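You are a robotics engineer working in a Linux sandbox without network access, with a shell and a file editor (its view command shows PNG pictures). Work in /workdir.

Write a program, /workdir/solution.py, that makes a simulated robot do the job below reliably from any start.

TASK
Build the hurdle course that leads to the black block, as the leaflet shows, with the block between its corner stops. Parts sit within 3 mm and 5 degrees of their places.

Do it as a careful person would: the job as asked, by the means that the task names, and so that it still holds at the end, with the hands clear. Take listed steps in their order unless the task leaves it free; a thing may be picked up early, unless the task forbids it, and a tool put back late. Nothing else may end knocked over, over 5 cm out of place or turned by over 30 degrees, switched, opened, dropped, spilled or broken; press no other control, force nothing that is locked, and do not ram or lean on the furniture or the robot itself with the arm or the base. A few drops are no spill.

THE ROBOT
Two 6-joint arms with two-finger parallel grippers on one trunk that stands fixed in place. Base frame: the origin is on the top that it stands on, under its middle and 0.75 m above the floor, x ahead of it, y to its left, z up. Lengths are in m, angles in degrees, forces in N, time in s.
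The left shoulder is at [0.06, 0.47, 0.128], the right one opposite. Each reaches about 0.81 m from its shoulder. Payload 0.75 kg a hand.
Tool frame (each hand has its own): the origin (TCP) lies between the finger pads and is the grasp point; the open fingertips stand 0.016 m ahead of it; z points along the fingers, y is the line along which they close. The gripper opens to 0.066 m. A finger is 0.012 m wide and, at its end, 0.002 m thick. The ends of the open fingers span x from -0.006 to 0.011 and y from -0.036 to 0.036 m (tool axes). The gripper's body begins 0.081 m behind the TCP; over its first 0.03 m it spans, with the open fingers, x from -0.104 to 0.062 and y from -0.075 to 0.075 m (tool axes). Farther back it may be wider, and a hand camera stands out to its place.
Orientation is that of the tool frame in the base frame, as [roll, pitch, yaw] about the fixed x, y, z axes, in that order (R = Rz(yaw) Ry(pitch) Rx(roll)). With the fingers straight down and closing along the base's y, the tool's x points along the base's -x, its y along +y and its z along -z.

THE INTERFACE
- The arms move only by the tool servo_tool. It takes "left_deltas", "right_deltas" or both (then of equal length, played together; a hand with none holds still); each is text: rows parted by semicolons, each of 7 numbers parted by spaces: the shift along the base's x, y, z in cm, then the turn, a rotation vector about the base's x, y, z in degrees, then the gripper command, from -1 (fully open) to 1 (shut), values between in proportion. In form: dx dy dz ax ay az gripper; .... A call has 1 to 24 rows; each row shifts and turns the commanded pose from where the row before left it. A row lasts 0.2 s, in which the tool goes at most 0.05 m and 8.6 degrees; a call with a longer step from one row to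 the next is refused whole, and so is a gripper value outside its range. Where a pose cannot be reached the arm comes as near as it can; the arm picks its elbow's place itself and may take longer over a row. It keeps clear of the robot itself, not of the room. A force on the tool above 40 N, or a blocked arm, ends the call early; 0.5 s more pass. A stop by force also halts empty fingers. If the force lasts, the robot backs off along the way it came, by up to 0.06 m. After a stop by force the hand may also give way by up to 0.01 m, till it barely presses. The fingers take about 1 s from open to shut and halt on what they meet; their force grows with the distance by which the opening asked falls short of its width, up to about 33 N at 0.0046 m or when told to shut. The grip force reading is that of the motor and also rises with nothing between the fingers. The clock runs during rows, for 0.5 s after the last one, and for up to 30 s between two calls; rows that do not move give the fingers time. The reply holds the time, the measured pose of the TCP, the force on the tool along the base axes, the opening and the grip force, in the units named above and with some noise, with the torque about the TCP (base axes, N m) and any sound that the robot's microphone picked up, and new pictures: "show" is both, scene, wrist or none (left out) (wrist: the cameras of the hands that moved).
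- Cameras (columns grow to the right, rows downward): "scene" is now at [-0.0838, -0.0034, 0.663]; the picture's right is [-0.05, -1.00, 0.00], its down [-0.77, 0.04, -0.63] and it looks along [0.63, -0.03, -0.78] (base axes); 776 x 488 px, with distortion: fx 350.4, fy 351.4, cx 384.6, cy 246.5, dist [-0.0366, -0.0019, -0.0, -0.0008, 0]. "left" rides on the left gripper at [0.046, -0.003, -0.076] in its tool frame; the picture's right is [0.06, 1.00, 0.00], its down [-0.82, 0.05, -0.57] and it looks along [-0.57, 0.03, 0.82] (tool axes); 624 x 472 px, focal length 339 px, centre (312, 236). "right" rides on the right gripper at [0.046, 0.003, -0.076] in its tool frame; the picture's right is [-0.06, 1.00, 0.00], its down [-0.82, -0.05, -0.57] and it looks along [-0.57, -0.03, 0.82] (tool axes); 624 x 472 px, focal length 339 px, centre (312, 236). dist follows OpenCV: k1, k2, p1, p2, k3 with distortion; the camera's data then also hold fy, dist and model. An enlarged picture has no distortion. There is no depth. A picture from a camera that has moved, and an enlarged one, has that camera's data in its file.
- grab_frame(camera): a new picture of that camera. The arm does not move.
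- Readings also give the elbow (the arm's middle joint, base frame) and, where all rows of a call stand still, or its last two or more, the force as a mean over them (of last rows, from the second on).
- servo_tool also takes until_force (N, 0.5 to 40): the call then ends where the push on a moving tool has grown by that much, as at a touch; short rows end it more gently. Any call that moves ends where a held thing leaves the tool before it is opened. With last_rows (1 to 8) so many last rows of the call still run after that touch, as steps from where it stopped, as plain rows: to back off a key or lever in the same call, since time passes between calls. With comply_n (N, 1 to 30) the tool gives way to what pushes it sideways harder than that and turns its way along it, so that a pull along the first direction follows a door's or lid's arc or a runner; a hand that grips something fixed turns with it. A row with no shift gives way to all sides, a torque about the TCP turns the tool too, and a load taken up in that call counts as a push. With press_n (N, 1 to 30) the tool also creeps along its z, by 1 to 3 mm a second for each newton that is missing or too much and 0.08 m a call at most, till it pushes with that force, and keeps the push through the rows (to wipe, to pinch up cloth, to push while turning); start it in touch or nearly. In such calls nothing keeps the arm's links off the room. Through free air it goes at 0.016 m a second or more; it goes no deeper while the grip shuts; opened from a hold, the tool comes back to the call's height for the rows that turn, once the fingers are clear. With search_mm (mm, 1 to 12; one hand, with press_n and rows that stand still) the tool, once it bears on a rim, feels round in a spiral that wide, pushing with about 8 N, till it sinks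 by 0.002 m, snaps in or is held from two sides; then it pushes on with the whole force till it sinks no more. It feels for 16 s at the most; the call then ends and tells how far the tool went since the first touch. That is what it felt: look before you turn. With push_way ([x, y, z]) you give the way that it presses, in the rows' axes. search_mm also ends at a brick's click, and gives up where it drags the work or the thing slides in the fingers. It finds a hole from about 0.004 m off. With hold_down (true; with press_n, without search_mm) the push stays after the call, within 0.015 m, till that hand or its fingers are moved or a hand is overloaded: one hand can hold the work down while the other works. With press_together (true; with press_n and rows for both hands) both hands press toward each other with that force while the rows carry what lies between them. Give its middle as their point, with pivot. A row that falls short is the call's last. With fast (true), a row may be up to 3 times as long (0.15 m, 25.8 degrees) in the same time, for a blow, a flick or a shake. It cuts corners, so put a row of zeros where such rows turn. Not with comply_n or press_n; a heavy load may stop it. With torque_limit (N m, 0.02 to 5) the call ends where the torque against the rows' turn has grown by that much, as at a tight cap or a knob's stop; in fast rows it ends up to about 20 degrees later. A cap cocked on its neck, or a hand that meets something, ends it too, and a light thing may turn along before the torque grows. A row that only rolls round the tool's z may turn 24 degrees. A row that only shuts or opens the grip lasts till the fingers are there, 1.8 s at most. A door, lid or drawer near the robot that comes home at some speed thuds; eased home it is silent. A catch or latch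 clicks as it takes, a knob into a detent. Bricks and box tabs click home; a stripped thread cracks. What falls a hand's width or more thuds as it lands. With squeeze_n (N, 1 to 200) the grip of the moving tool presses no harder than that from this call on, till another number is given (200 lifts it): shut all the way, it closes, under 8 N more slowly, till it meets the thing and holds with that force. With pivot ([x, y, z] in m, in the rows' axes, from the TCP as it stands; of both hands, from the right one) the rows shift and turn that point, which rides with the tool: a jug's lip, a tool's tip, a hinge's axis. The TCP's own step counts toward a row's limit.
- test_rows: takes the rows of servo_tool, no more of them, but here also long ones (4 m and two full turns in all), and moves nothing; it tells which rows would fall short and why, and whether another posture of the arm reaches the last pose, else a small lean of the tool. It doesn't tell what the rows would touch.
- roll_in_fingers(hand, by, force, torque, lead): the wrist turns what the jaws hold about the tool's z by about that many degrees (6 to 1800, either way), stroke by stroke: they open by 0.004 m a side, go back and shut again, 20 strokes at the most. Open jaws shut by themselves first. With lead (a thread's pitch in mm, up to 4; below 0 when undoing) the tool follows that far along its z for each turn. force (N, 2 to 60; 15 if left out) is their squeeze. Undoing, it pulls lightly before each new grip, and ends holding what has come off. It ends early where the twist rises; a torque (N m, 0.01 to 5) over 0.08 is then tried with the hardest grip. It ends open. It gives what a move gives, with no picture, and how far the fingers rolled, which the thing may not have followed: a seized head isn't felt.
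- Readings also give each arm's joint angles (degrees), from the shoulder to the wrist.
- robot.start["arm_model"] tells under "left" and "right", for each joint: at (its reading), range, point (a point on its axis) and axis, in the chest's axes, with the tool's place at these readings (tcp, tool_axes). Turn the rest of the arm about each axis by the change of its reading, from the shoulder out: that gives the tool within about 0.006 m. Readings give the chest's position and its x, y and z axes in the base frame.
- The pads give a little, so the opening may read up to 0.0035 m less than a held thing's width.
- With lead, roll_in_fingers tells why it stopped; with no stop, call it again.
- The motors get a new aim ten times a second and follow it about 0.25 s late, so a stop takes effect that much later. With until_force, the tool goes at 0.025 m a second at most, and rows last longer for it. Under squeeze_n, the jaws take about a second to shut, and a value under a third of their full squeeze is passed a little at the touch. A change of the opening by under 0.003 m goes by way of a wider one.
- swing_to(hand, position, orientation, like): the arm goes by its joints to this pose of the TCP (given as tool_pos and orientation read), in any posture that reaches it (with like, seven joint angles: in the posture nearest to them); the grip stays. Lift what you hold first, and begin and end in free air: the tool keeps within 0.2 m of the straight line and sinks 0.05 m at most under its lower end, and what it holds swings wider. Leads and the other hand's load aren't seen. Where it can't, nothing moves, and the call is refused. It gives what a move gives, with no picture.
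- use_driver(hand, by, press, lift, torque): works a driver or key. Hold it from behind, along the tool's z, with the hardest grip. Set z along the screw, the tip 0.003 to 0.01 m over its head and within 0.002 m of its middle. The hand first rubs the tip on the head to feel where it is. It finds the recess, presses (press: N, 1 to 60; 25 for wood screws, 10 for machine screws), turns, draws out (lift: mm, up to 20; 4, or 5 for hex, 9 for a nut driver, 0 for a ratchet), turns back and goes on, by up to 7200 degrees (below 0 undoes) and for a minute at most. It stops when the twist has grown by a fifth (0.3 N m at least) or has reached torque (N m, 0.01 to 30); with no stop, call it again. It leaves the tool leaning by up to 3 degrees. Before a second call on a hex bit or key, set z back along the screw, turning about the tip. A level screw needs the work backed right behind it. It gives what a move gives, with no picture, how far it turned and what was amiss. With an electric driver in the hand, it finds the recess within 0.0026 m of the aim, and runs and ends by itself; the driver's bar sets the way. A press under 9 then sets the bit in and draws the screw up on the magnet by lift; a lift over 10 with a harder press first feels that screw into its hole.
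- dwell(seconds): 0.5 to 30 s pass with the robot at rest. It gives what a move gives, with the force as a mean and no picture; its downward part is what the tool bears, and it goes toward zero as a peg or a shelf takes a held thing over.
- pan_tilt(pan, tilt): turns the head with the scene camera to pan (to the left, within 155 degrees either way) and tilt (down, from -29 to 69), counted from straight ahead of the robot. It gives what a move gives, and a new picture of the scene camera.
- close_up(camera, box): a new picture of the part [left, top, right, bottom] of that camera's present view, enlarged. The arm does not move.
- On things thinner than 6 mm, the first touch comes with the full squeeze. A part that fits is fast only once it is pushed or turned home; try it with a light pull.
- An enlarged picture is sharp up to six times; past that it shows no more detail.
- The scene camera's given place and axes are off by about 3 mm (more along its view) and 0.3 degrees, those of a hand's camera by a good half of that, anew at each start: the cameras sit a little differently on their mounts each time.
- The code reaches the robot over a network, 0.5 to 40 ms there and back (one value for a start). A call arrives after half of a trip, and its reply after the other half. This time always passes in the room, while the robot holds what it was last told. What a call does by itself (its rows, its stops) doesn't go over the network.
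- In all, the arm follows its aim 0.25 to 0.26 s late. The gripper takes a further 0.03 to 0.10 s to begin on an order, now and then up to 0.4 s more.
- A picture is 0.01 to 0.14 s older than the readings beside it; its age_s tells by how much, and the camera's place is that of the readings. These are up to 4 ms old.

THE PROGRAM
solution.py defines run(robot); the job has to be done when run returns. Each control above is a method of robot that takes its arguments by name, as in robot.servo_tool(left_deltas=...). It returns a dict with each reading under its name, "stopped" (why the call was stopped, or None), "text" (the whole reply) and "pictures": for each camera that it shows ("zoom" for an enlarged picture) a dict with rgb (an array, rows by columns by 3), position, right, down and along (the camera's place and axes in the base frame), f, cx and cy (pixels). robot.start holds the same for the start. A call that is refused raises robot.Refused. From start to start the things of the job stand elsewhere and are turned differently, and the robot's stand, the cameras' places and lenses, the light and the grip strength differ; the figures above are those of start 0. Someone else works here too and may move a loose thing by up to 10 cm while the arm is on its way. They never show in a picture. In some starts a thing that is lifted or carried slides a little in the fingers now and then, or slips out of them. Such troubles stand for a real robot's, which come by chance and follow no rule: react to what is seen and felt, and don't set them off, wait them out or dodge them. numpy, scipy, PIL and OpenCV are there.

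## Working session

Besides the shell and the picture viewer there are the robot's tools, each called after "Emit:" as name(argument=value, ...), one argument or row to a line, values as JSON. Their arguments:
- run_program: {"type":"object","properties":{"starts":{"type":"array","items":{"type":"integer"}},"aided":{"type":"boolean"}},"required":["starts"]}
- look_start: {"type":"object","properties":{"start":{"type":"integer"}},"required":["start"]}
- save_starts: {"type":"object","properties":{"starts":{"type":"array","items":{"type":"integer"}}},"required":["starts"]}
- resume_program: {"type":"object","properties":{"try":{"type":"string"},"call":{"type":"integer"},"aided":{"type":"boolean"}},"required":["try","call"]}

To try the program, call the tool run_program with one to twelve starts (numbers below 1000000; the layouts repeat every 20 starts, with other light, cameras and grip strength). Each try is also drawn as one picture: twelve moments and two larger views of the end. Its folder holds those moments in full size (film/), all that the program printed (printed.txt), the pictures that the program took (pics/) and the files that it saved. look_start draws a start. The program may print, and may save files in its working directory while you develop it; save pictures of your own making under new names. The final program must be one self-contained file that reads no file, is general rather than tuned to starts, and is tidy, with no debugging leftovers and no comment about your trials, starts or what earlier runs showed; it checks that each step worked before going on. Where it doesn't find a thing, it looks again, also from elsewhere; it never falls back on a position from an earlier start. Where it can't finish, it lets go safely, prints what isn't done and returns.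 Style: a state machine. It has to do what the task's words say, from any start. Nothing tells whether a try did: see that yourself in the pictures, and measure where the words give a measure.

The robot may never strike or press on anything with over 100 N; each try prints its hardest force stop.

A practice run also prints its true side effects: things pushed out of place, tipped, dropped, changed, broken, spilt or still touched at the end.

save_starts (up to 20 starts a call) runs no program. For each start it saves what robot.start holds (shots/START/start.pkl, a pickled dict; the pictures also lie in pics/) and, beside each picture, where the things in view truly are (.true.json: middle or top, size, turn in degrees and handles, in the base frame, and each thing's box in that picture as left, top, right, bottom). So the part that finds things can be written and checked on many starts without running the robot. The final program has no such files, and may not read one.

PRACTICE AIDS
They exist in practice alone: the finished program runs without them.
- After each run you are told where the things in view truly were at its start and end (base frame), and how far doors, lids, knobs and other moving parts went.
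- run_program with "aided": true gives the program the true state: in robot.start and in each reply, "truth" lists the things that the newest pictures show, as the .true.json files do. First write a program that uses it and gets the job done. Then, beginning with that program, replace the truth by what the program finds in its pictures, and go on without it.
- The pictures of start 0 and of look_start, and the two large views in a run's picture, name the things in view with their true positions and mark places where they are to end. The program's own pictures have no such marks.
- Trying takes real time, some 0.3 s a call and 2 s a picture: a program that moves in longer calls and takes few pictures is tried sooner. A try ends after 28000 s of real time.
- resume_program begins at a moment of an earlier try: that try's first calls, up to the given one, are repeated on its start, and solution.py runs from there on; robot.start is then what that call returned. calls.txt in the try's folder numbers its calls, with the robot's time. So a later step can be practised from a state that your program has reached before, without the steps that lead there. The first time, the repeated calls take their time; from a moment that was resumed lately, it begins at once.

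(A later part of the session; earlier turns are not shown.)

```bash
cd /workdir; ls; wc -l src/*; cat w/cfg.json; ls runs/008_start4; cat runs/008_start4/log.txt
```

```text
pics
runs
shots
solution.py
src
start0
w
  196 src/a_geometry.py
  204 src/b_kit.py
  363 src/c_vision.py
  274 src/d_arm.py
  326 src/e_world.py
  176 src/f_plan.py
  381 src/g_job.py
 1920 total
{"until":2,"moves":1}
calls.pkl
calls.txt
dbg
film
film.png
log.txt
pics
printed.txt
solution.py
st
[   9   11]   sight 334 0.81 rot[-0.  -0.2 -0.1] mm[-1.6  0.1 -1.7]
[  32   46] SET_UP -> CALIBRATE 
[  34   50]     move l str32 miss rot[ 0.1 -0.1  0.2] mm[ 2.2 -1.2 -2.1] F [-6.4 10.6 -2.7] w 66.00
[  35   51]   learn left 131 0.83 before rot[-0.6  3.1  2.2] mm[ 3.   6.9 10.3] after rot[0. 0. 0.] mm[ 0.2 -0.1  0. ]
[  36   53]     move l str32 miss rot[ 0.  -0.2  0.2] mm[-0.7  1.2  3. ] F [-5.4 19.8 -2.2] w 66.00
[  37   54]   learn left 139 0.83 before rot[-0.2  0.3  0.4] mm[ 1.7  0.1 -1.7] after rot[-0.  0.  0.] mm[ 0.1  0.  -0.1]
[  38   56]     move l str32 miss rot[ 0.2  0.1 -0.1] mm[ 0.5 -0.3 -0.1] F [ 5.8 -9.5 -1.5] w 66.00
[  39   57]   learn left 175 0.75 before rot[ 0.1  0.7 -0.2] mm[ 1.9  1.7 -1.2] after rot[-0.  0. -0.] mm[ 0.1  0.1 -0. ]
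[  40   59]     move l str32 miss rot[-0.5  0.  -0.3] mm[-1.  -0.1  0.2] F [-13.5  10.6  -2.7] w 66.00
[  41   61]   learn left 155 0.70 before rot[-0. -0.  0.] mm[-0.5  0.5 -1.3] after rot[-0. -0. -0.] mm[-0.2  0.  -0.1]
[  43   65]     move l str32 miss rot[ 0.3 -0.  -0.2] mm[ 1.1  2.  -2.4] F [  3.5 -15.6  -0.8] w 66.00
[  44   66]   learn left 131 0.80 before rot[0.3 0.3 0.1] mm[ 1.2 -0.7  0.5] after rot[0.1 0.1 0. ] mm[ 0.4 -0.3  0.3]
[  45   68]     move l str32 miss rot[0.  0.5 0. ] mm[-1.7 -0.2  0.3] F [-6.  19.4 -2.5] w 66.00
[  46   69]   learn left 132 0.81 before rot[-0.1 -0.   0. ] mm[-0.7  0.3  0.3] after rot[-0.1 -0.   0. ] mm[-0.4  0.1  0.1]
[  48   72]     move l str32 miss rot[-0.3 -0.2  0.1] mm[ 0.3 -0.5  0.4] F [  3.2 -11.5   1.6] w 66.00
[  49   73]   learn left 121 0.75 before rot[-0.3 -0.  -0. ] mm[-0.7  1.3 -1.6] after rot[-0.2 -0.  -0. ] mm[-0.4  0.6 -0.9]
[  50   75]     move l str32 miss rot[ 0.4  0.2 -0.1] mm[-1.5  0.1 -1.6] F [-1.  10.2 -1.8] w 66.00
[  51   76]   learn left 120 0.82 before rot[ 0.1  0.1 -0. ] mm[ 0.4 -0.4 -0. ] after rot[ 0.1  0.1 -0. ] mm[ 0.5 -0.3  0. ]
[  52   77]     move l str32 miss rot[ 0.2 -0.   0.1] mm[-0.2 -1.3  0.3] F [  4.7 -13.   -0.1] w 66.00
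[  53   78]   learn left 155 0.87 before rot[ 0.1  0.  -0. ] mm[ 0.2 -0.4  0.2] after rot[ 0.1  0.  -0. ] mm[ 0.1 -0.3  0.1]
[  55   83]     move l str32 miss rot[ 0.5 -0.2  0. ] mm[0.2 0.3 0.2] F [1.8 9.1 4.4] w 66.00
[  57   88]     move r str32 miss rot[-0.3  0.2  0.1] mm[ 0.4  1.2 -1.6] F [-4.9 -9.7 -2.7] w 66.00
[  58   88]   learn right 171 0.92 before rot[-0.1 -1.9  1.4] mm[-4.   4.3 -1. ] after rot[-0. -0.  0.] mm[-0.1  0.  -0. ]
[  59   91]     move r str32 miss rot[ 0.3 -0.   0.2] mm[ 0.   1.9 -0.2] F [ 3.  10.7 -1.3] w 66.00
[  60   93]   learn right 109 0.84 before rot[ 0.2 -0.1 -0. ] mm[ 0.3 -0.2 -0.7] after rot[ 0. -0.  0.] mm[ 0.  -0.  -0.1]
[  61   95]     move r str32 miss rot[ 0.4 -0.2  0.2] mm[-0.2 -1.1  2.9] F [ -8.6 -20.1  -4.6] w 66.00
[  62   95]   learn right 134 0.82 before rot[ 0.3 -0.  -0.1] mm[ 0.4  0.2 -0.2] after rot[ 0. -0. -0.] mm[-0. -0. -0.]
[  63   98]     move r str32 miss rot[-0.1  0.2 -0.3] mm[-0.2  0.4 -2.1] F [ 6.7  8.2 -1.4] w 66.00
[  64  100]   learn right 139 0.89 before rot[-0.1  0.2  0.1] mm[0.4 0.2 0. ] after rot[-0.  0.  0.] mm[0.1 0.1 0.1]
[  65  102]     move r str32 miss rot[-0.3  0.  -0.2] mm[-1.  -0.9  0.2] F [ -5.4 -20.3  -5. ] w 66.00
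[  66  102]   learn right 164 0.91 before rot[-0.2  0.1 -0. ] mm[0.8 0.6 0. ] after rot[-0.  0. -0.] mm[0.1 0.2 0. ]
[  68  107]     move r str32 miss rot[-0.4 -0.1 -0.3] mm[-0.1 -1.  -1. ] F [-2.  -3.3  1.3] w 66.00
[  69  108]   learn right 78 0.89 before rot[-0.2  0.2  0.1] mm[-0.5 -0.6  0.1] after rot[-0.1  0.   0.1] mm[-0.2  0.1  0. ]
[  70  110]     move r str32 miss rot[-0.1 -0.1 -0.6] mm[ 0.8 -0.8  0.3] F [ 0.5  8.7 -2. ] w 66.00
[  71  111]   learn right 183 0.82 before rot[-0.1  0.1 -0. ] mm[ 0.3  0.3 -0.3] after rot[-0.1  0.  -0. ] mm[ 0.2  0.2 -0.1]
[  72  113]     move r str32 miss rot[ 0.8 -0.2  0.1] mm[1.3 1.7 4. ] F [4.6 9.6 0.3] w 66.00
[  73  114]   learn right 195 0.89 before rot[-0.2 -0.1 -0. ] mm[-0.7  0.3  0.3] after rot[-0.1 -0.1 -0. ] mm[-0.5  0.2  0.1]
[  74  116]     move r str32 miss rot[-0.1 -0.1  0.5] mm[-1.6 -0.2 -1.1] F [ -9.4 -10.3  -2.6] w 66.00
[  75  117]   learn right 108 0.96 before rot[-0.1 -0.1 -0. ] mm[-0.2  0.1 -0.1] after rot[-0.  -0.1 -0. ] mm[-0.2  0.1 -0. ]
[  77  121]     move r str32 miss rot[-0.2 -0.1  0. ] mm[ 0.4  1.3 -1.1] F [ 1.5 -9.   4.2] w 66.00
[  77  121] CALIBRATE -> CHOOSE 
[  77  121] == done 0 known 15
[  77  121] CHOOSE -> INSPECT corner stop right cost 0.3 w28 open 44 lean 1 at [ 414. -432.   39.]
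[  78  124]     move r str32 miss rot[ 0.  -0.  -0.3] mm[1.3 2.7 1.2] F [ 1.3 -0.8  5.5] w 66.00
[  79  125]   remeasure True [0.98 0.8 ] 146 rot[-0.  -0.2  0.2] mm[-0.2  0.7 -1.4] truth e=[ 0.5  1.  -1.9] tilt 0/0 yaw -90.1/-90.0
[  79  125] INSPECT -> GRASP corner stop right cost 0.3 w28 open 44 lean 0 at [ 414. -432.   38.]
[  80  125]     move r str10 miss rot[0.1 0.1 0. ] mm[ 0.4  1.  -0.1] F [10.3  1.4 -1.7] w 43.90
[  81  126]     move r str10 miss rot[ 0.2 -0.2  0.1] mm[ 0.8 -0.2 -0.4] F [1.7 1.3 5.1] w 43.90
[  82  127]     move r str10 miss rot[-0.3  0.1  0.2] mm[ 0.4 -1.7 -0. ] F [ 1.4 -0.1  4. ] w 43.90
[  83  128]     move r str10 miss rot[-0.1  0.2 -0. ] mm[-0.5 -1.  -0.8] F [10.4  0.9 -1.4] w 43.90
[  84  129]     move r str10 miss rot[ 0.1 -0.1 -0. ] mm[ 1.  -0.4  0.4] F [ 1.1  0.4 -5.3] w 43.90
[  85  130]     move r str10 miss rot[ 0.  -0.2 -0.1] mm[ 1.1 -0.7  0.4] F [10.1  1.4 -2.4] w 43.90
[  86  130]     move r str10 miss rot[-0.1  0.5  0. ] mm[-2.1  0.3 -0.2] F [ 5.   0.7 -4.2] w 43.90
[  87  131]     move r str10 miss rot[-0.2 -0.3  0.1] mm[1.6 0.1 1.3] F [ 6.2  1.5 -2.4] w 43.90
[  88  132]     move r str10 miss rot[-0.3  0.  -0. ] mm[ 0.3 -0.5 -0.4] F [ 0.6 -0.2  3.8] w 43.90
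[  90  136]     move r str4 miss rot[ 0.1  0.3 -0.1] mm[-1.  -0.7 -1.3] F [ 0.   1.3 -7.1] w 26.90
[  90  136] GRASP -> CARRY 
[  92  137]   held [0.87 0.53] 124 rot[ 0.7 -0.2  0.6] mm[ 0.1  0.3 -0.5] sd rot[0.4 0.4 0.3] mm[0.2 0.1 0.3] truth e=[ 1.   1.1 -0.6] tilt 1/0 yaw -91.0/-90.0
[  93  141]     move r str32 miss rot[ 0.1  0.  -0.1] mm[-1.2 -0.3 -0.7] F [0.6 1.3 4.3] w 26.90
[  93  141] CARRY -> SEAT corner stop 1 lean 1
[  95  143]   held [0.68 0.  ] 76 rot[-0.1  0.1 -0.2] mm[-0.1 -0.1  0.2] sd rot[0.4 0.4 0.3] mm[0.2 0.1 0.3] truth e=[ 0.4  0.1 -1. ] tilt 0/1 yaw 0.1/1.0
[  96  143]   sight 76 0.88 rot[-0.   0.1 -0. ] mm[0.1 0.1 0.1]
[  97  144]     move r str10 miss rot[-0.1  0.2 -0. ] mm[0.7 1.4 0.1] F [0.3 1.3 4.7] w 26.90
[  98  145]     move r str10 miss rot[-0.3  0.2 -0. ] mm[ 0.4 -0.3 -1.9] F [ 5.3 10.8 -1. ] w 26.90
[  99  146]     move r str10 miss rot[-0.2  0.2 -0. ] mm[ 0.3 -0.4 -1.9] F [ 4.4  7.5 -3.9] w 26.90
[ 100  146]     move r str10 miss rot[ 0. -0. -0.] mm[ 0.4 -0.3  0.5] F [ 4.5  7.2 -4.8] w 26.90
[ 101  148]     move r str10 miss rot[ 0.  -0.1 -0. ] mm[-0.6  0.3  0.4] F [-1.9 -5.   2. ] w 26.90
[ 102  149]     move r str10 miss rot[ 0.   0.1 -0.1] mm[ 1.  -0.4  0.1] F [-4.3 -7.7  0.8] w 26.90
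[ 104  150]   held [0.67 0.  ] 74 rot[-0.1  0.  -0.1] mm[ 0.1 -0.  -0.1] sd rot[0.4 0.4 0.3] mm[0.2 0.1 0.3] truth e=[ 0.5  0.6 -0.9] tilt 0/1 yaw -0.0/0.0
[ 105  151]   sight 58 0.84 rot[-0. -0. -0.] mm[-0.   0.3  0.1]
[ 106  152]     move r str10 miss rot[ 0.1  0.2 -0.1] mm[ 0.4 -0.8  1.1] F [ 5.9  8.6 -2.5] w 26.90
[ 107  153]     move r str10 miss rot[ 0.1 -0.1  0.3] mm[-0.8  0.2  0.5] F [-3.2 -6.1  1.8] w 26.90
[ 108  154]     move r str10 miss rot[-0.1 -0.2  0.1] mm[ 0.   0.1 -0.3] F [-2.1 -4.1  2.4] w 26.90
[ 109  155]     move r str10 miss rot[-0.  -0.  -0.3] mm[-0.1  0.7  1.2] F [ 0.8  4.  -4.6] w 26.90
[ 110  156]     move r str10 miss rot[ 0.1 -0.  -0.3] mm[ 0.2 -0.2  0.1] F [ 4.4 10.5 -1.2] w 26.90
[ 111  158]     move r str4 miss rot[-0.2  0.1  0. ] mm[ 0.2 -0.1  0.9] F [1.3 0.3 7. ] w 26.90
[ 111  158] short -0.13 rot[ 0.2 -0.1 -0. ] mm[-0.2  0.2  0.1]
[ 111  158] SEAT -> RELEASE 
[ 113  161]     move r str10 miss rot[-0.3  0.1  0.1] mm[ 0.1  0.4 -1.6] F [-0.6  0.6 -7.1] w 43.90
[ 115  162]   sight 165 0.82 rot[-0. -0. -0.] mm[-0.2  0.1  0.2]
[ 115  162]   learn right 165 0.82 before rot[-0. -0. -0.] mm[-0.2  0.1  0.2] after rot[-0. -0. -0.] mm[-0.2  0.1  0.2]
[ 116  163] check 0.98 88 rot[0.3 0.  0.5] mm[-0.   0.4 -0.6]
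[ 116  163] RELEASE -> SURVEY 
[ 118  166]     move r str32 miss rot[-0.3  0.   0. ] mm[ 0.1  3.3 -0.7] F [ 1.7 -2.6 -4.3] w 66.00
[ 122  170] SURVEY -> CHOOSE 
[ 122  170] == done 1 known 15
[ 122  171] CHOOSE -> INSPECT corner stop right cost 0.3 w28 open 44 lean 1 at [ 419. -231.   39.]
[ 124  175]     move r str32 miss rot[-0.2  0.3 -0.4] mm[ 0.1  0.8 -0.5] F [-8.7 -6.3 -0.7] w 66.00
[ 125  176]   remeasure True [0.96 0.99] 170 rot[ 0.2 -0.4  0.6] mm[-0.3  0.2 -0.6] truth e=[ 0.   0.7 -1.2] tilt 0/0 yaw -90.0/-90.0
[ 125  176] INSPECT -> GRASP corner stop right cost 0.3 w28 open 44 lean 0 at [ 418. -231.   39.]
[ 126  177]     move r str10 miss rot[0.1 0.1 0.1] mm[ 1.4  1.8 -3.4] F [11.8  6.8 -1.7] w 43.90
[ 127  178]     move r str10 miss rot[-0.1 -0.1  0.4] mm[-0.7 -0.6  2.2] F [2.  0.3 4.1] w 43.90
[ 128  179]     move r str10 miss rot[-0.2  0.1  0.2] mm[ 1.4 -2.2 -0.2] F [-9.5 -5.6  0.3] w 43.90
[ 129  180]     move r str10 miss rot[ 0.2  0.  -0.2] mm[ 0.6  0.  -0.3] F [11.1  6.1 -1.9] w 43.90
[ 130  181]     move r str10 miss rot[ 0.2 -0.2 -0.2] mm[ 0.3 -0.3  1.6] F [1.4 0.5 5. ] w 43.90
[ 131  181]     move r str10 miss rot[ 0.3 -0.4 -0.2] mm[1.1 0.5 0.8] F [-4.3 -3.6  1.2] w 43.90
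[ 132  182]     move r str10 miss rot[-0.  0.  0.] mm[-0.1 -0.1 -0.3] F [-6.2 -4.5  1. ] w 43.90
[ 134  186]     move r str4 miss rot[-0.3  0.3 -0. ] mm[-1.3 -0.5 -1.7] F [ 1.8  1.4 -5.2] w 26.90
[ 134  186] GRASP -> CARRY 
[ 136  188]   held [0.79 1.  ] 116 rot[0.9 1.1 0.3] mm[ 0.5  0.  -0.9] sd rot[0.3 0.5 0.2] mm[0.1 0.1 0.2] truth e=[ 0.1  1.1 -0. ] tilt 1/0 yaw -90.5/-90.0
[ 137  190]     move r str32 miss rot[-0.4 -0.2  0.1] mm[ 2.  -2.2  1.4] F [ 1.3  1.6 -2.1] w 26.90
[ 137  190] CARRY -> SEAT corner stop 4 lean 1
[ 139  192]   held [0.79 0.  ] 85 rot[ 0.  -1.5 -0. ] mm[-0.3  0.1  0.6] sd rot[0.3 1.  0.3] mm[0.1 0.1 0.3] truth e=[ 0.4  0.9 -1. ] tilt 1/1 yaw -89.8/-90.0
[ 140  193]   sight 66 0.92 rot[ 0.  0. -0.] mm[-0.1 -0.1 -0. ]
[ 141  194]     move r str10 miss rot[0.  0.2 0.2] mm[-0.2  0.5 -0.3] F [ -2.8 -10.3   1.2] w 26.90
[ 142  195]     move r str10 miss rot[0.  0.1 0.2] mm[-0.5 -0.1 -1.9] F [ 4.8 10.4 -1.9] w 26.90
[ 143  196]     move r str10 miss rot[-0.6 -0.1 -0.4] mm[ 2.  -2.8 -1.3] F [ 1.2  0.  -6.1] w 26.90
[ 144  197]     move r str10 miss rot[ 0.2 -0.  -0. ] mm[-1.4  1.2  0.4] F [ 3.3  7.5 -2.3] w 26.90
[ 145  197]     move r str10 miss rot[ 0.2 -0.1  0.1] mm[-0.9  1.   0.6] F [-2.  -5.1  1.4] w 26.90
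[ 146  198]     move r str10 miss rot[ 0.2 -0.   0.1] mm[1.4 0.1 0.4] F [-2.7 -6.6  0.2] w 26.90
[ 148  200]   held [0.73 0.  ] 79 rot[-0.3  0.3 -0.2] mm[-0.1  0.1  0.1] sd rot[0.4 1.  0.3] mm[0.2 0.1 0.3] truth e=[ 0.1  0.9 -0.6] tilt 0/1 yaw -89.6/-90.0
[ 149  200]   sight 51 0.91 rot[0. 0. 0.] mm[ 0.   0.  -0.2]
[ 150  201]     move r str10 miss rot[-0.1  0.  -0.2] mm[1.1 0.3 1. ] F [ 5.8 12.3 -0.3] w 26.90
[ 151  202]     move r str10 miss rot[ 0.  -0.1 -0.2] mm[0.2 0.5 0.1] F [ 5.3 12.4 -1.1] w 26.90
[ 152  203]     move r str10 miss rot[-0.1  0.  -0.2] mm[-0.1 -0.6 -0.7] F [ 5.6 11.8 -2.4] w 26.90
[ 153  204]     move r str10 miss rot[0.3 0.1 0.2] mm[-0.4  1.2  0.4] F [-0.1  0.3 -6.8] w 26.90
[ 154  205]     move r str10 miss rot[-0.2  0.   0.2] mm[-0.6 -0.7  0.1] F [ 5.4 11.3 -3.7] w 26.90
[ 155  206]     move r str10 miss rot[-0.2  0.   0.2] mm[-0.5 -0.2 -1.5] F [-3.3 -8.7  1.6] w 26.90
[ 156  207]     move r str4 miss rot[-0.1  0.2  0.2] mm[ 0.4 -0.2  0.9] F [0.9 2.6 4.1] w 26.90
[ 156  207] short -0.08 rot[ 0.1 -0.2 -0.2] mm[-0.3  0.3  0.1]
[ 156  207] SEAT -> RELEASE 
[ 158  209]     move r str10 miss rot[-0.2  0.   0.1] mm[-0.2 -1.  -2.2] F [ 0.   0.  -6.5] w 34.80
[ 160  210]   sight 121 0.80 rot[-0.1  0.1 -0. ] mm[0.1 0.1 0.2]
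[ 160  210]   learn right 121 0.80 before rot[-0.1  0.1 -0. ] mm[0.1 0.1 0.2] after rot[-0.1  0.1 -0. ] mm[0.1 0.1 0.2]
[ 161  211] check 0.99 101 rot[ 0.4 -0.7 -0.1] mm[-0.1  0.3 -0.5]
[ 161  211] RELEASE -> SURVEY 
[ 163  216]     move r str32 miss rot[ 0.1 -0.1  0.3] mm[ 1.   2.5 -0.4] F [ 1.4 -8.4  4.1] w 66.00
[ 167  220] SURVEY -> CHOOSE 
[ 167  220] == done 2 known 15
```

```bash
cd /workdir; cat src/g_job.py; cat w/dev.py
```

```text
# ---------------------------------------------------------------- the job

class State(Enum):
    SET_UP = auto()
    CALIBRATE = auto()
    SURVEY = auto()
    CHOOSE = auto()
    SEARCH = auto()
    INSPECT = auto()
    GRASP = auto()
    CARRY = auto()
    SEAT = auto()
    RELEASE = auto()
    RECOVER = auto()
    FINISH = auto()
    DONE = auto()


def parking_pose(side):
    way = 1 if side == 'left' else -1
    return pose((0.1, 0.72 * way, 0.28)) @ turn(2, (180 + 60 * way) * DEG) @ turn(0, np.pi)


def looking_pose(arm, point, distance, slant, heading, lean):
    """The tool pose whose camera sees a point at a distance, slant off the fingers' direction."""
    rotation = turn(2, heading) @ turn(1, np.pi - lean)
    ray = rotation[:3, :3] @ (-np.sin(slant), 0, np.cos(slant))
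    return shifted(rotation, point - ray * distance - apply(rotation, arm.mount[:3, 3]))


class Job:
    """The state machine. Each state's method does its step, checks it and returns the next state."""
    TRIES = 7

    def __init__(self, robot):
        self.robot, self.world = robot, World(robot)
        self.arms = [Arm(robot, side) for side in SHOULDERS]
        self.rng = np.random.default_rng(1)
        self.goals, self.given_up, self.tries = [], set(), Counter()
        self.move = self.place = self.held = None
        self.failed_tools, self.searched, self.looks = [], set(), 0
        self.state = State.SET_UP

    def run(self):
        while self.state is not State.DONE:
            self.state = self.step()

    def step(self):
        try:
            return getattr(self, self.state.name.lower())()
        except (Interrupted, self.robot.Refused) as trouble:
            print(f'{self.state.name.lower()} was interrupted: {trouble}')
            self.tries['interruptions'] += 1
            return State.RECOVER if self.tries['interruptions'] < 40 else State.DONE

    # ---- helpers

    @property
    def arm(self):
        return self.move.arm

    @property
    def kind(self):
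        return self.move.part.kind

    def open_goals(self):
        """The goals of the leaflet's first unfinished step."""
        left = [goal for goal in self.goals if goal.step not in self.given_up and not self.world.part_in(goal)]
        return [goal for goal in left if goal.step == left[0].step]

    def loose_parts(self, kind):
        seated = [self.world.part_in(goal) for goal in self.goals]
        return [part for part in self.world.parts if part.kind is kind and part not in seated]

    def travel(self, arm, tool, load=np.zeros((0, 3))):
        """Takes an arm to a tool pose over everything that is known to stand on the table."""
        end = arm.solve(tool)
        if abs(end - arm.joints).max() > 2 * DEG:
            cloud = np.vstack([BODY_CLOUD, finger_cloud(arm.opening), load])
            legs = find_path(arm, end, cloud, Relief(self.world.solids()))
            if legs is None:
                raise Interrupted('no free way')
            arm.follow(legs, FAST)

    def park(self, arms):
        for arm in arms:
            if np.linalg.norm(arm.tool[:3, 3] - parking_pose(arm.side)[:3, 3]) > 0.03:
                self.travel(arm, parking_pose(arm.side))

    def sight(self, arm, screens):
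        """Measures the hand camera's pose on the plate; gives the view and the sighting, if it is a good one."""
        view, doubt = arm.look(screens), arm.camera_doubt()
        model = view.frame
        if doubt[:3].max() > 0.4 * DEG or doubt[3:].max() > 2 * MM:
            view.frame = search_camera(view, self.world.plate, np.repeat([doubt[:3].max(), doubt[3:].max()], 3), self.rng)
            sighting = sight_plate([view], self.world.plate, doubt * 3)
        else:
            sighting = sight_plate([view], self.world.plate, doubt * 3)
        view.frame = model
        return view, sighting if sighting.match > 0.6 and sighting.count > 15 else None

    # ---- getting ready

    def set_up(self):
        for arm in self.arms:
            arm.swing(parking_pose(arm.side))
        if not any(self.world.find_plate(pan, tilt) for pan, tilt in ((0, 52), (0, 62), (25, 50), (-25, 50), (0, 40))):
            print('The course plate was not found.')
            return State.DONE
        self.world.find_fixtures()
        self.goals = course_goals(self.world.plate)
        self.world.survey(self.goals)
        return State.CALIBRATE

    def calibration_poses(self, arm):
        """Safe poses, spread over the arm's range, from which its camera sees the plate."""
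        uniform = self.rng.uniform
        tools = np.array([looking_pose(arm, apply(self.world.plate, (uniform(-0.03, 0.03), uniform(-0.1, 0.1), PLATE_TOP)),
                                       uniform(0.17, 0.42), uniform(18, 50) * DEG, uniform(-np.pi, np.pi),
                                       uniform(-25, 35) * DEG) for _ in range(1500)])
        joints = arm.solve(tools)
        able = within_limits(joints) & within_limits(arm.solve(shifted(tools, 0.03 * UP))) & (tools[:, 2, 3] < 0.24)
        cloud = np.vstack([BODY_CLOUD, finger_cloud(OPEN)])
        relief = Relief(self.world.solids())
        tools = tools[able][:400]
        for shift in np.array([(0, 0, -45), (20, 20, -20), (20, -20, -20), (-20, 20, -20), (-20, -20, -20)]) * MM:
            tools = tools[relief.room(shifted(tools, shift), cloud) == Relief.MARGINS[-1]]
        return tools

    def calibrate(self):
        """Shows the plate to each hand's camera from the poses that tell the most about its arm."""
        for arm in self.arms:
            tools = self.calibration_poses(arm)
            for _ in range(min(16, len(tools))):
                if len(arm.sightings) >= 9:
                    break
                cameras, slopes = arm.camera_slopes(arm.solve(tools))
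                distances = np.linalg.norm(cameras[:, :3, 3] - self.world.plate[:3, 3], axis=1)
                slopes = slopes / MODEL_NOISE[:, None] / np.maximum(1, distances / 0.25)[:, None, None] ** 2
                gain = np.linalg.slogdet(np.eye(6) + slopes @ arm.doubt @ np.swapaxes(slopes, 1, 2))[1]
                gain -= 0.3 * abs(arm.solve(tools) - arm.joints).max(1)
                if not arm.sightings:
                    gain = -abs(distances - 0.25) - abs(cameras[:, 2, 2] + 0.95)
                tool, tools = tools[gain.argmax()], np.delete(tools, gain.argmax(), 0)
                self.travel(arm, tool)
                _, sighting = self.sight(arm, self.world.solids()[1:])
                if sighting and sighting.count > 60:
                    arm.learn(sighting)
            self.park([arm])
            if len(arm.sightings) < 5:
                print(f'The {arm.side} arm could not be calibrated.')
                self.arms = [other for other in self.arms if other is not arm]
        return State.CHOOSE

    # ---- deciding

    def survey(self):
        self.park(self.arms)
        self.world.survey(self.goals)
        return State.CHOOSE

    def aversion(self, arm, tools):
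        """Extra cost for grasps like those that have failed."""
        costs = np.zeros(tools.shape[:-2])
        for failed in self.failed_tools:
            costs += 2.0 * ((np.linalg.norm(tools[..., :3, 3] - failed[:3, 3], axis=-1) < 12 * MM)
                            & ((tools[..., :3, :3] * failed[:3, :3]).sum((-1, -2)) > 1 + 2 * np.cos(25 * DEG)))
        return costs

    def plan(self, parts, goals, aversion):
        """The cheapest move of one of the parts toward a goal, by way of a regrasp where that is better."""
        ends = [Place(goal.frame, 0.0, goal) for goal in goals]
        reliefs = {part: Relief(self.world.solids(without=part)) for part in parts}
        moves = [cheapest_move(part, self.arms, ends, reliefs[part], aversion) for part in parts]
        if not any(move and move.cost < 8 for move in moves):
            moves += [cheapest_move(part, self.arms, ends + waystations(self.world, reliefs[part], part, self.arms, ends),
                                    reliefs[part], aversion) for part in parts]
        return min(filter(None, moves), key=lambda move: move.cost, default=None)

    def choose(self):
        goals = self.open_goals()
        if not goals:
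            return State.FINISH
        step, kind = goals[0].step, goals[0].kind
        self.tries[step] += 1
        if self.tries[step] > self.TRIES * kind.count:
            self.given_up.add(step)
            return State.CHOOSE
        self.move, self.looks = self.plan(self.loose_parts(kind), goals, self.aversion), 0
        return State.INSPECT if self.move else State.SEARCH

    def search(self):
        self.given_up.add(self.open_goals()[0].step)
        return State.CHOOSE

    # ---- taking a part

    def inspect(self):
        """Hovers over the part, measures it with the hand's camera and plans the grasp anew."""
        arm, part = self.arm, self.move.part
        self.park(other for other in self.arms if other is not arm)
        if arm.opening < OPEN - 3 * MM:
            arm.set_opening(OPEN)
        self.travel(arm, backed(self.move.tool, self.kind.grasps.backs[self.move.grasp]))
        view = arm.look(self.world.solids(without=part), part.centre, self.kind.shape.size + 12 * MM)
        if not self.world.remeasure(part, view):
            print(f'The {self.kind.name} is not where it was.')
            self.world.parts.remove(part)
            return State.SURVEY
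        here = self.move.tool

        def aversion(other, tools):
            turned = (tools[..., :3, :3] * here[:3, :3]).sum((-1, -2)) < 1 + 2 * np.cos(15 * DEG)
            return self.aversion(other, tools) + 1.0 * turned + 2.0 * (other is not arm)

        move = cheapest_move(part, self.arms, self.move.places, Relief(self.world.solids(without=part)), aversion)
        if move is None or move.cost > self.move.cost + 3:
            move = self.plan([part], self.open_goals(), aversion)
        if move is None:
            return State.SURVEY
        self.move, self.looks = move, self.looks + 1
        step = difference(here, move.tool)
        if move.arm is arm and np.linalg.norm(step[:3]) < 22 * DEG and np.linalg.norm(step[3:]) < 12 * MM:
            return State.GRASP
        return State.INSPECT if self.looks < 4 else State.SURVEY

    def grasp(self):
        arm, move, grasps = self.arm, self.move, self.kind.grasps
        width, back = grasps.widths[move.grasp], grasps.backs[move.grasp]
        arm.grip = 1 - 2 * move.opening / OPEN
        arm.glide(backed(move.tool, back))
        arm.settle(backed(move.tool, back - 18 * MM), 1.0 * MM)
        arm.glide(move.tool, free=False)
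        if np.linalg.norm(arm.tool[:3, 3] - move.tool[:3, 3]) < 4.5 * MM:
            arm.settle(move.tool, 0.6 * MM)
            arm.set_opening(0)
        if not width - 5 * MM < arm.opening < width + 2.5 * MM:
            print(f'The fingers did not get hold of the {self.kind.name}.')
            self.failed_tools.append(move.tool)
            arm.set_opening(move.opening)
            arm.glide(backed(arm.tool, back), free=False)
            self.world.parts.remove(move.part)
            return State.SURVEY
        self.held = self.squared_up(inverse(arm.tool) @ move.part.frame)
        self.world.parts.remove(move.part)
        arm.glide(shifted(arm.tool, LIFT * UP), GENTLE, free=False)
        return State.CARRY

    def squared_up(self, held):
        """A part's pose in the tool frame after the fingers have centred it and lined it up with their pads."""
        planned = inverse(self.move.tool) @ self.move.part.frame
        step = difference(planned, held, apply(inverse(planned), (0, 0, 0)))
        return nudged(planned, step * (0, 1, 0, 1, 0, 1), apply(inverse(planned), (0, 0, 0)))

    def holds(self):
        return self.arm.opening > self.kind.grasps.widths[self.move.grasp] - 6 * MM

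    def measure_held(self):
        """Updates where the part sits in the hand, from the hand's camera and the head's."""
        arm, shape = self.arm, self.kind.shape
        centre = apply(arm.tool @ self.held, shape.centre)
        near = arm.look((), centre, shape.size + 5 * MM)
        far = self.world.look_at(centre, shape.size * 1.2)
        into = inverse(arm.tool)
        fingers = hand_solids(np.eye(4), self.kind.grasps.widths[self.move.grasp] + 2.6 * MM)
        around = [(solid, into @ frame) for solid, frame in self.world.solids()]
        near.frame, near.screens, near.slack = arm.mount, fingers[:2] + around, 0.1 * MM
        far.frame, far.screens, far.slack = into @ far.frame, fingers + around + arm.link_solids(into), 1.0 * MM
        doubt = np.r_[0.7 * DEG, 4 * DEG, 0.7 * DEG, 2 * MM, 0.8 * MM, 2 * MM]
        fit = fit_part(shape, self.held, [near, far], doubt)
        if fit.match < 0.6:
            pivot = apply(inverse(self.held), (0, 0, 0))
            guesses = [nudged(self.held, np.r_[0, tilt * DEG, 0, x * MM, 0, z * MM], pivot)
                       for tilt in (-14, 0, 14) for x in (-7, 0, 7) for z in (-6, 0, 6, 12)]
            fits = [fit_part(shape, guess, [near, far], doubt * (1, 2, 1, 2, 1, 2)) for guess in guesses]
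            fit = max([fit] + fits, key=lambda other: other.match * other.count ** 0.3)
        if fit.match > 0.45:
            self.held = fit.frame
        return fit

    # ---- putting it down

    def carry(self):
        """Picks the best place for the part as it is held and takes it there."""
        arm, kind = self.arm, self.kind
        if not self.holds():
            raise Interrupted(f'the {kind.name} slipped out')
        self.measure_held()
        relief = Relief(self.world.solids())
        tool = inverse(self.held)
        grasp = Grasps(tool[None], kind.grasps.widths[[self.move.grasp]], np.array([grasp_back(kind.shape, tool)]), np.zeros(1))
        places = self.move.places + [Place(self.move.part.frame, 50.0, None, self.move.part.frame)]
        costs = place_costs(arm, kind, grasp, places, relief)[:, 0]
        place = places[costs.argmin() if np.isfinite(costs.min()) else -1]
        frames = place.frame @ np.array(kind.symmetries)
        costs, openings = rate(arm, grasp, frames, relief)
        twin = costs[0].argmin()
        self.place = Place(frames[twin], 0.0, place.goal, place.settled)
        self.release_opening = max(openings[0, twin], grasp.widths[0] + 7 * MM)
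        self.travel(arm, shifted(self.place.frame @ tool, LIFT * UP), apply(self.held, kind.shape.cloud))
        return State.SEAT

    def aim(self):
        """The tool pose, as the arm's model counts, that puts the part in its place; None if the part is gone."""
        arm = self.arm
        if not self.holds():
            raise Interrupted(f'the {self.kind.name} slipped out')
        self.measure_held()
        target = self.place.frame @ inverse(self.held)
        if self.place.goal:
            screens = self.world.solids()[1:] + [(solid, arm.tool @ self.held) for solid in self.kind.shape.solids]
            view = arm.look(screens)
            sighting = sight_plate([view], self.world.plate, np.r_[np.full(3, 0.15 * DEG), np.full(3, 0.8 * MM)], (6, 4, 2, 2))
            if sighting.match > 0.5 and sighting.count > 8:
                target = view.frame @ inverse(sighting.frame) @ target
        return target

    def seat(self):
        arm, kind = self.arm, self.kind
        above = (kind.sinks if self.place.goal else 0) + 3 * MM
        for attempt in range(4):
            target = self.aim()
            foot = apply(self.held, (0, 0, -PEG_LENGTH if kind.sinks == PEG_LENGTH else 0))
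            arm.settle(shifted(target, above * UP), 0.4 * MM, foot)
            target = self.aim()
            arm.settle(shifted(target, above * UP), 0.3 * MM, foot)
            arm.glide(shifted(target, (-1.0 if self.place.goal else 0) * MM * UP), GENTLE, free=False)
            short = arm.tool[2, 3] - target[2, 3]
            self.log('short', short / MM, difference(arm.tool, target, foot))
            if short < 1.5 * MM or not self.place.goal:
                return State.RELEASE
            arm.glide(shifted(target, (above + 6 * MM) * UP), GENTLE, free=False)
        return State.RELEASE

    def release(self):
        arm, kind, place = self.arm, self.kind, self.place
        back = grasp_back(kind.shape, inverse(self.held))
        arm.set_opening(self.release_opening)
        self.held = None
        part = Part(kind, place.frame if place.goal else place.settled)
        self.world.parts.append(part)
        arm.glide(backed(arm.tool, back), SLOW, free=False)
        arm.set_opening(OPEN)
        if place.goal:
            _, sighting = self.sight(arm, self.world.solids()[1:])
            if sighting:
                arm.learn(sighting)
            view = arm.look(self.world.solids(without=part), part.centre, kind.shape.size + 8 * MM)
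            fit = fit_part(kind.shape, part.frame, [view], np.r_[0.05, 0.05, 0.1, 0.003, 0.003, 0.003])
            self.log('check', fit.match, fit.count, difference(part.frame, fit.frame, kind.shape.centre))
            if fit.match < 0.5:
                self.world.parts.remove(part)
        else:
            self.world.parts.remove(part)
        return State.SURVEY

    def log(self, *words):
        pass

    def recover(self):
        for arm in self.arms:
            if arm.command is None:
                arm.regain(20 * MM * UP)
        if self.held is not None and self.holds():
            return State.CARRY
        self.held = None
        for arm in self.arms:
            if arm.opening < 5 * MM:
                arm.set_opening(OPEN)
        return State.SURVEY if self.goals else State.SET_UP

    def finish(self):
        self.park(self.arms)
        for goal in self.goals:
            if not self.world.part_in(goal):
                print(f'Not done: {goal.name}.')
        return State.DONE


def run(robot):
    Job(robot).run()
# ======== development harness (not part of the final program)
import pickle, time, os, sys, traceback, json
np.set_printoptions(precision=2, suppress=True, linewidth=200)
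CFG = json.load(open('/workdir/w/cfg.json'))
LOGF = None
def log(*w):
    LOGF.write('[%4d %4.0f] ' % (REC.n, time.time() - T0) + ' '.join('%.2f' % x if isinstance(x, (float, np.floating)) else str(x) for x in w) + '\n'); LOGF.flush()
def fmt(d): return 'rot%s mm%s' % (np.round(d[:3] / DEG, 1), np.round(d[3:] / MM, 1))
class Rec:
    def __init__(s, robot):
        s.robot, s.Refused, s.start, s.n, s.truth, s.calls = robot, robot.Refused, robot.start, 0, [], []
    def __getattr__(s, name):
        f = getattr(s.robot, name)
        def call(**k):
            r = f(**k); s.n += 1
            if r.get('truth'): s.truth = r['truth']
            s.calls.append((s.n, name, k, {a: b for a, b in r.items() if a != 'pictures'}))
            if r.get('stopped'): log('STOPPED', r['stopped'])
            if 'sound' in r.get('text', '').lower(): log('SOUND', [l for l in r['text'].split('\n') if 'sound' in l.lower()])
            return r
        return call
class Pick(pickle.Pickler):
    def persistent_id(s, o):
        if o is REC: return 'robot'
        if isinstance(o, Kind): return 'kind:' + o.name
        if isinstance(o, Solid):
            for n, L in SHARED.items():
                for i, x in enumerate(L):
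                    if x is o: return 'solid:%s:%d' % (n, i)
        if isinstance(o, State): return 'state:' + o.name
    def reducer_override(s, o):
        if isinstance(o, type) and o.__name__ in globals() and globals()[o.__name__] is o and o.__module__ == Job.__module__: return (str, ('cls:' + o.__name__,)) if False else NotImplemented
        return NotImplemented
SHARED = {'racks': RACKS, 'body': HAND_BODY, 'peg': [PEG]}
CLASSES = (Job, World, Arm, Part, Move, Place, Goal, View, Solid, Grasps, Fit)
def freeze(o, memo):
    if o is REC: return ('@robot',)
    if isinstance(o, Kind): return ('@kind', o.name)
    if isinstance(o, State): return ('@state', o.name)
    if isinstance(o, Solid):
        for n, L in SHARED.items():
            for i, x in enumerate(L):
                if x is o: return ('@solid', n, i)
    if isinstance(o, CLASSES):
        if id(o) not in memo:
            memo[id(o)] = d = {'@cls': type(o).__name__}
            for k, v in o.__dict__.items():
                if isinstance(o, View) and k in ('maps', 'grey'): v = {}
                if isinstance(o, View) and k == 'grey': continue
                if isinstance(o, View) and k == 'rgb': v = (v * 128).clip(0, 255).astype('u1')
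                d[k] = freeze(v, memo)
        return memo[id(o)]
    if isinstance(o, Counter): return o
    if isinstance(o, (list, tuple, set)): return type(o)(freeze(x, memo) for x in o)
    if isinstance(o, dict): return {k: freeze(v, memo) for k, v in o.items()}
    return o
def thaw(o, memo):
    if isinstance(o, tuple) and o and isinstance(o[0], str) and o[0].startswith('@'):
        return REC if o[0] == '@robot' else next(k for k in KINDS if k.name == o[1]) if o[0] == '@kind' else State[o[1]] if o[0] == '@state' else SHARED[o[1]][o[2]]
    if isinstance(o, dict) and '@cls' in o:
        if id(o) not in memo:
            memo[id(o)] = x = object.__new__(globals()[o['@cls']])
            for k, v in o.items():
                if k != '@cls': x.__dict__[k] = thaw(v, memo)
            if o['@cls'] == 'View': x.rgb = x.rgb.astype('f4') / 128
        return memo[id(o)]
    if isinstance(o, Counter): return o
    if isinstance(o, (list, tuple, set)): return type(o)(thaw(x, memo) for x in o)
    if isinstance(o, dict): return {k: thaw(v, memo) for k, v in o.items()}
    return o
def draw_fit(name, shape, frame, views):
    ims = []
    for v in views:
        im = (np.sqrt(v.rgb[:, :, ::-1].clip(0)) * 220).clip(0, 255).astype('u1').copy()
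        pts, _ = shape.outline(apply(inverse(frame), v.eye), max(1.0 * MM, shape.size / 40)); P = apply(frame, pts); ok = v.shows(P)
        for u, k in zip(v.project(P).clip(-9e3, 9e3), ok): cv2.circle(im, (int(u[0] * 16), int(u[1] * 16)), 18, (0, 255, 0) if k else (255, 0, 255), -1, cv2.LINE_AA, 4)
        ims.append(cv2.resize(im, None, fx=400 / im.shape[0], fy=400 / im.shape[0], interpolation=cv2.INTER_AREA)[:400])
    cv2.imwrite('dbg/%04d_%s.jpg' % (REC.n, name), np.hstack(ims))
def truth_gap(kind, frame, job):
    T = [t for t in REC.truth if 'centre' in t and t['name'].split()[-1] == kind.name.split()[-1]]
    if not T: return ''
    off = np.r_[job.world.plate[:2, 3] - (np.round((job.world.plate[:2, 3] - [.03, 0]) / .05) * .05 + [.03, 0]), 0]
    c = apply(frame, kind.shape.centre) - off; t = min(T, key=lambda t: np.linalg.norm(c - t['centre']))
    return 'truth e=%s tilt %.0f/%s yaw %.1f/%s' % (np.round((c - t['centre']) / MM, 1), angle_between(frame[:3, 2], UP) / DEG, t['tilt'], np.arctan2(frame[1, 0], frame[0, 0]) / DEG, t['yaw'])
_fit_part = fit_part
LASTFIT = {}
def fit_part(shape, guess, views, *a, **k):
    f = _fit_part(shape, guess, views, *a, **k); LASTFIT['views'] = views; LASTFIT['fit'] = f; return f
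def wrap(cls, name):
    def deco(g):
        old = getattr(cls, name)
        setattr(cls, name, lambda self, *a, **k: g(self, old, *a, **k))
    return deco
Job.log = lambda s, *w: log(*[fmt(x) if isinstance(x, np.ndarray) and x.shape == (6,) else x for x in w])
@wrap(Arm, 'learn')
def _(s, old, sighting):
    d = difference(s.tool @ s.mount, sighting.frame); old(s, sighting)
    log('  learn', s.side, sighting.count, sighting.match, 'before', fmt(d), 'after', fmt(difference(s.tool @ s.mount, sighting.frame)))
@wrap(Arm, 'follow')
def _(s, old, legs, stride, free=True):
    try: old(s, legs, stride, free)
    finally:
        r = REC.calls[-1][3]; end = np.atleast_2d(legs[-1])[-1]
        MOVES.append((REC.n, s.side, s.reading.copy(), s.way.copy(), None if s.command is None else joints_of(inverse(s.shoulder) @ s.command), free, stride, end - s.joints))
        if CFG.get('moves'): log('    move', s.side[0], 'str%.0f' % (stride / MM), 'miss', fmt(difference(s.tools_at(end), s.tool)), 'F', np.array(r.get(s.side + '_wrist_force')), 'w', s.opening / MM)
MOVES = []
@wrap(World, 'remeasure')
def _(s, old, part, view):
    before = part.frame; ok = old(s, part, view); f = LASTFIT['fit']
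    log('  remeasure', ok, f.matches and np.array(f.matches), f.count, fmt(difference(before, part.frame, part.kind.shape.centre)), truth_gap(part.kind, part.frame, JOB))
    draw_fit('pre', part.kind.shape, part.frame, [view] + ([part.view] if part.view else [])); return ok
@wrap(Job, 'measure_held')
def _(s, old, *a):
    before = s.held; f = old(s, *a)
    log('  held', np.array(f.matches), f.count, fmt(difference(before, s.held, s.kind.shape.centre)), 'sd', fmt(f.spread), truth_gap(s.kind, s.arm.tool @ s.held, s))
    draw_fit('held', s.kind.shape, s.held, LASTFIT['views']); return f
_sight_plate = sight_plate
def sight_plate(views, plate, *a, **k):
    g = _sight_plate(views, plate, *a, **k)
    if JOB.state is not State.CALIBRATE or g.match < 0.7: log('  sight', g.count, g.match, fmt(difference(views[0].frame, g.frame)))
    return g
_print = print
def print(*a, **k):
    log('PRINT', *a); _print(*a, **k)
def run(robot):
    global REC, LOGF, T0, JOB
    os.makedirs('dbg', exist_ok=True); os.makedirs('st', exist_ok=True); LOGF = open('log.txt', 'w'); T0 = time.time(); REC = Rec(robot)
    if CFG.get('resume'):
        d = pickle.load(open(CFG['resume'], 'rb')); REC.start = d['start']; REC.n = d['n']; JOB = thaw(d['job'], {})
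    else: JOB = Job(REC)
    steps = 0
    try:
        while JOB.state is not State.DONE:
            st = JOB.state
            if st in (State.CHOOSE, State.CARRY, State.SEAT) and CFG.get('save', 1):
                pickle.dump(dict(job=freeze(JOB, {}), start=REC.start, n=REC.n), open('st/%04d_%s.pkl' % (REC.n, st.name), 'wb'))
            if st is State.CHOOSE:
                done = sum(bool(JOB.world.part_in(g)) for g in JOB.goals); log('== done', done, 'known', len(JOB.world.parts))
                if done >= CFG.get('until', 99): break
            if 'hook' in globals() and hook(JOB): break
            JOB.state = JOB.step()
            m = JOB.move; note = ''
            if st in (State.CHOOSE, State.INSPECT) and m: note = '%s %s cost %.1f w%.0f open %.0f lean %.0f at %s' % (m.part.kind.name, m.arm.side, m.cost, m.part.kind.grasps.widths[m.grasp] / MM, m.opening / MM, angle_between(m.tool[:3, 2], -UP) / DEG, np.round(m.tool[:3, 3] / MM))
            if st is State.CARRY and JOB.place: note = '%s lean %.0f' % (JOB.place.goal.name if JOB.place.goal else 'spot %s' % np.round(JOB.place.frame[:3, 3] / MM), angle_between(JOB.arm.tool[:3, 2], -UP) / DEG)
            log(st.name, '->', JOB.state.name, note)
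            if time.time() - T0 > CFG.get('seconds', 3000): break
    except Exception:
        log(traceback.format_exc()); raise
    finally:
        pickle.dump(dict(moves=MOVES, calls=REC.calls), open('calls.pkl', 'wb'))
```

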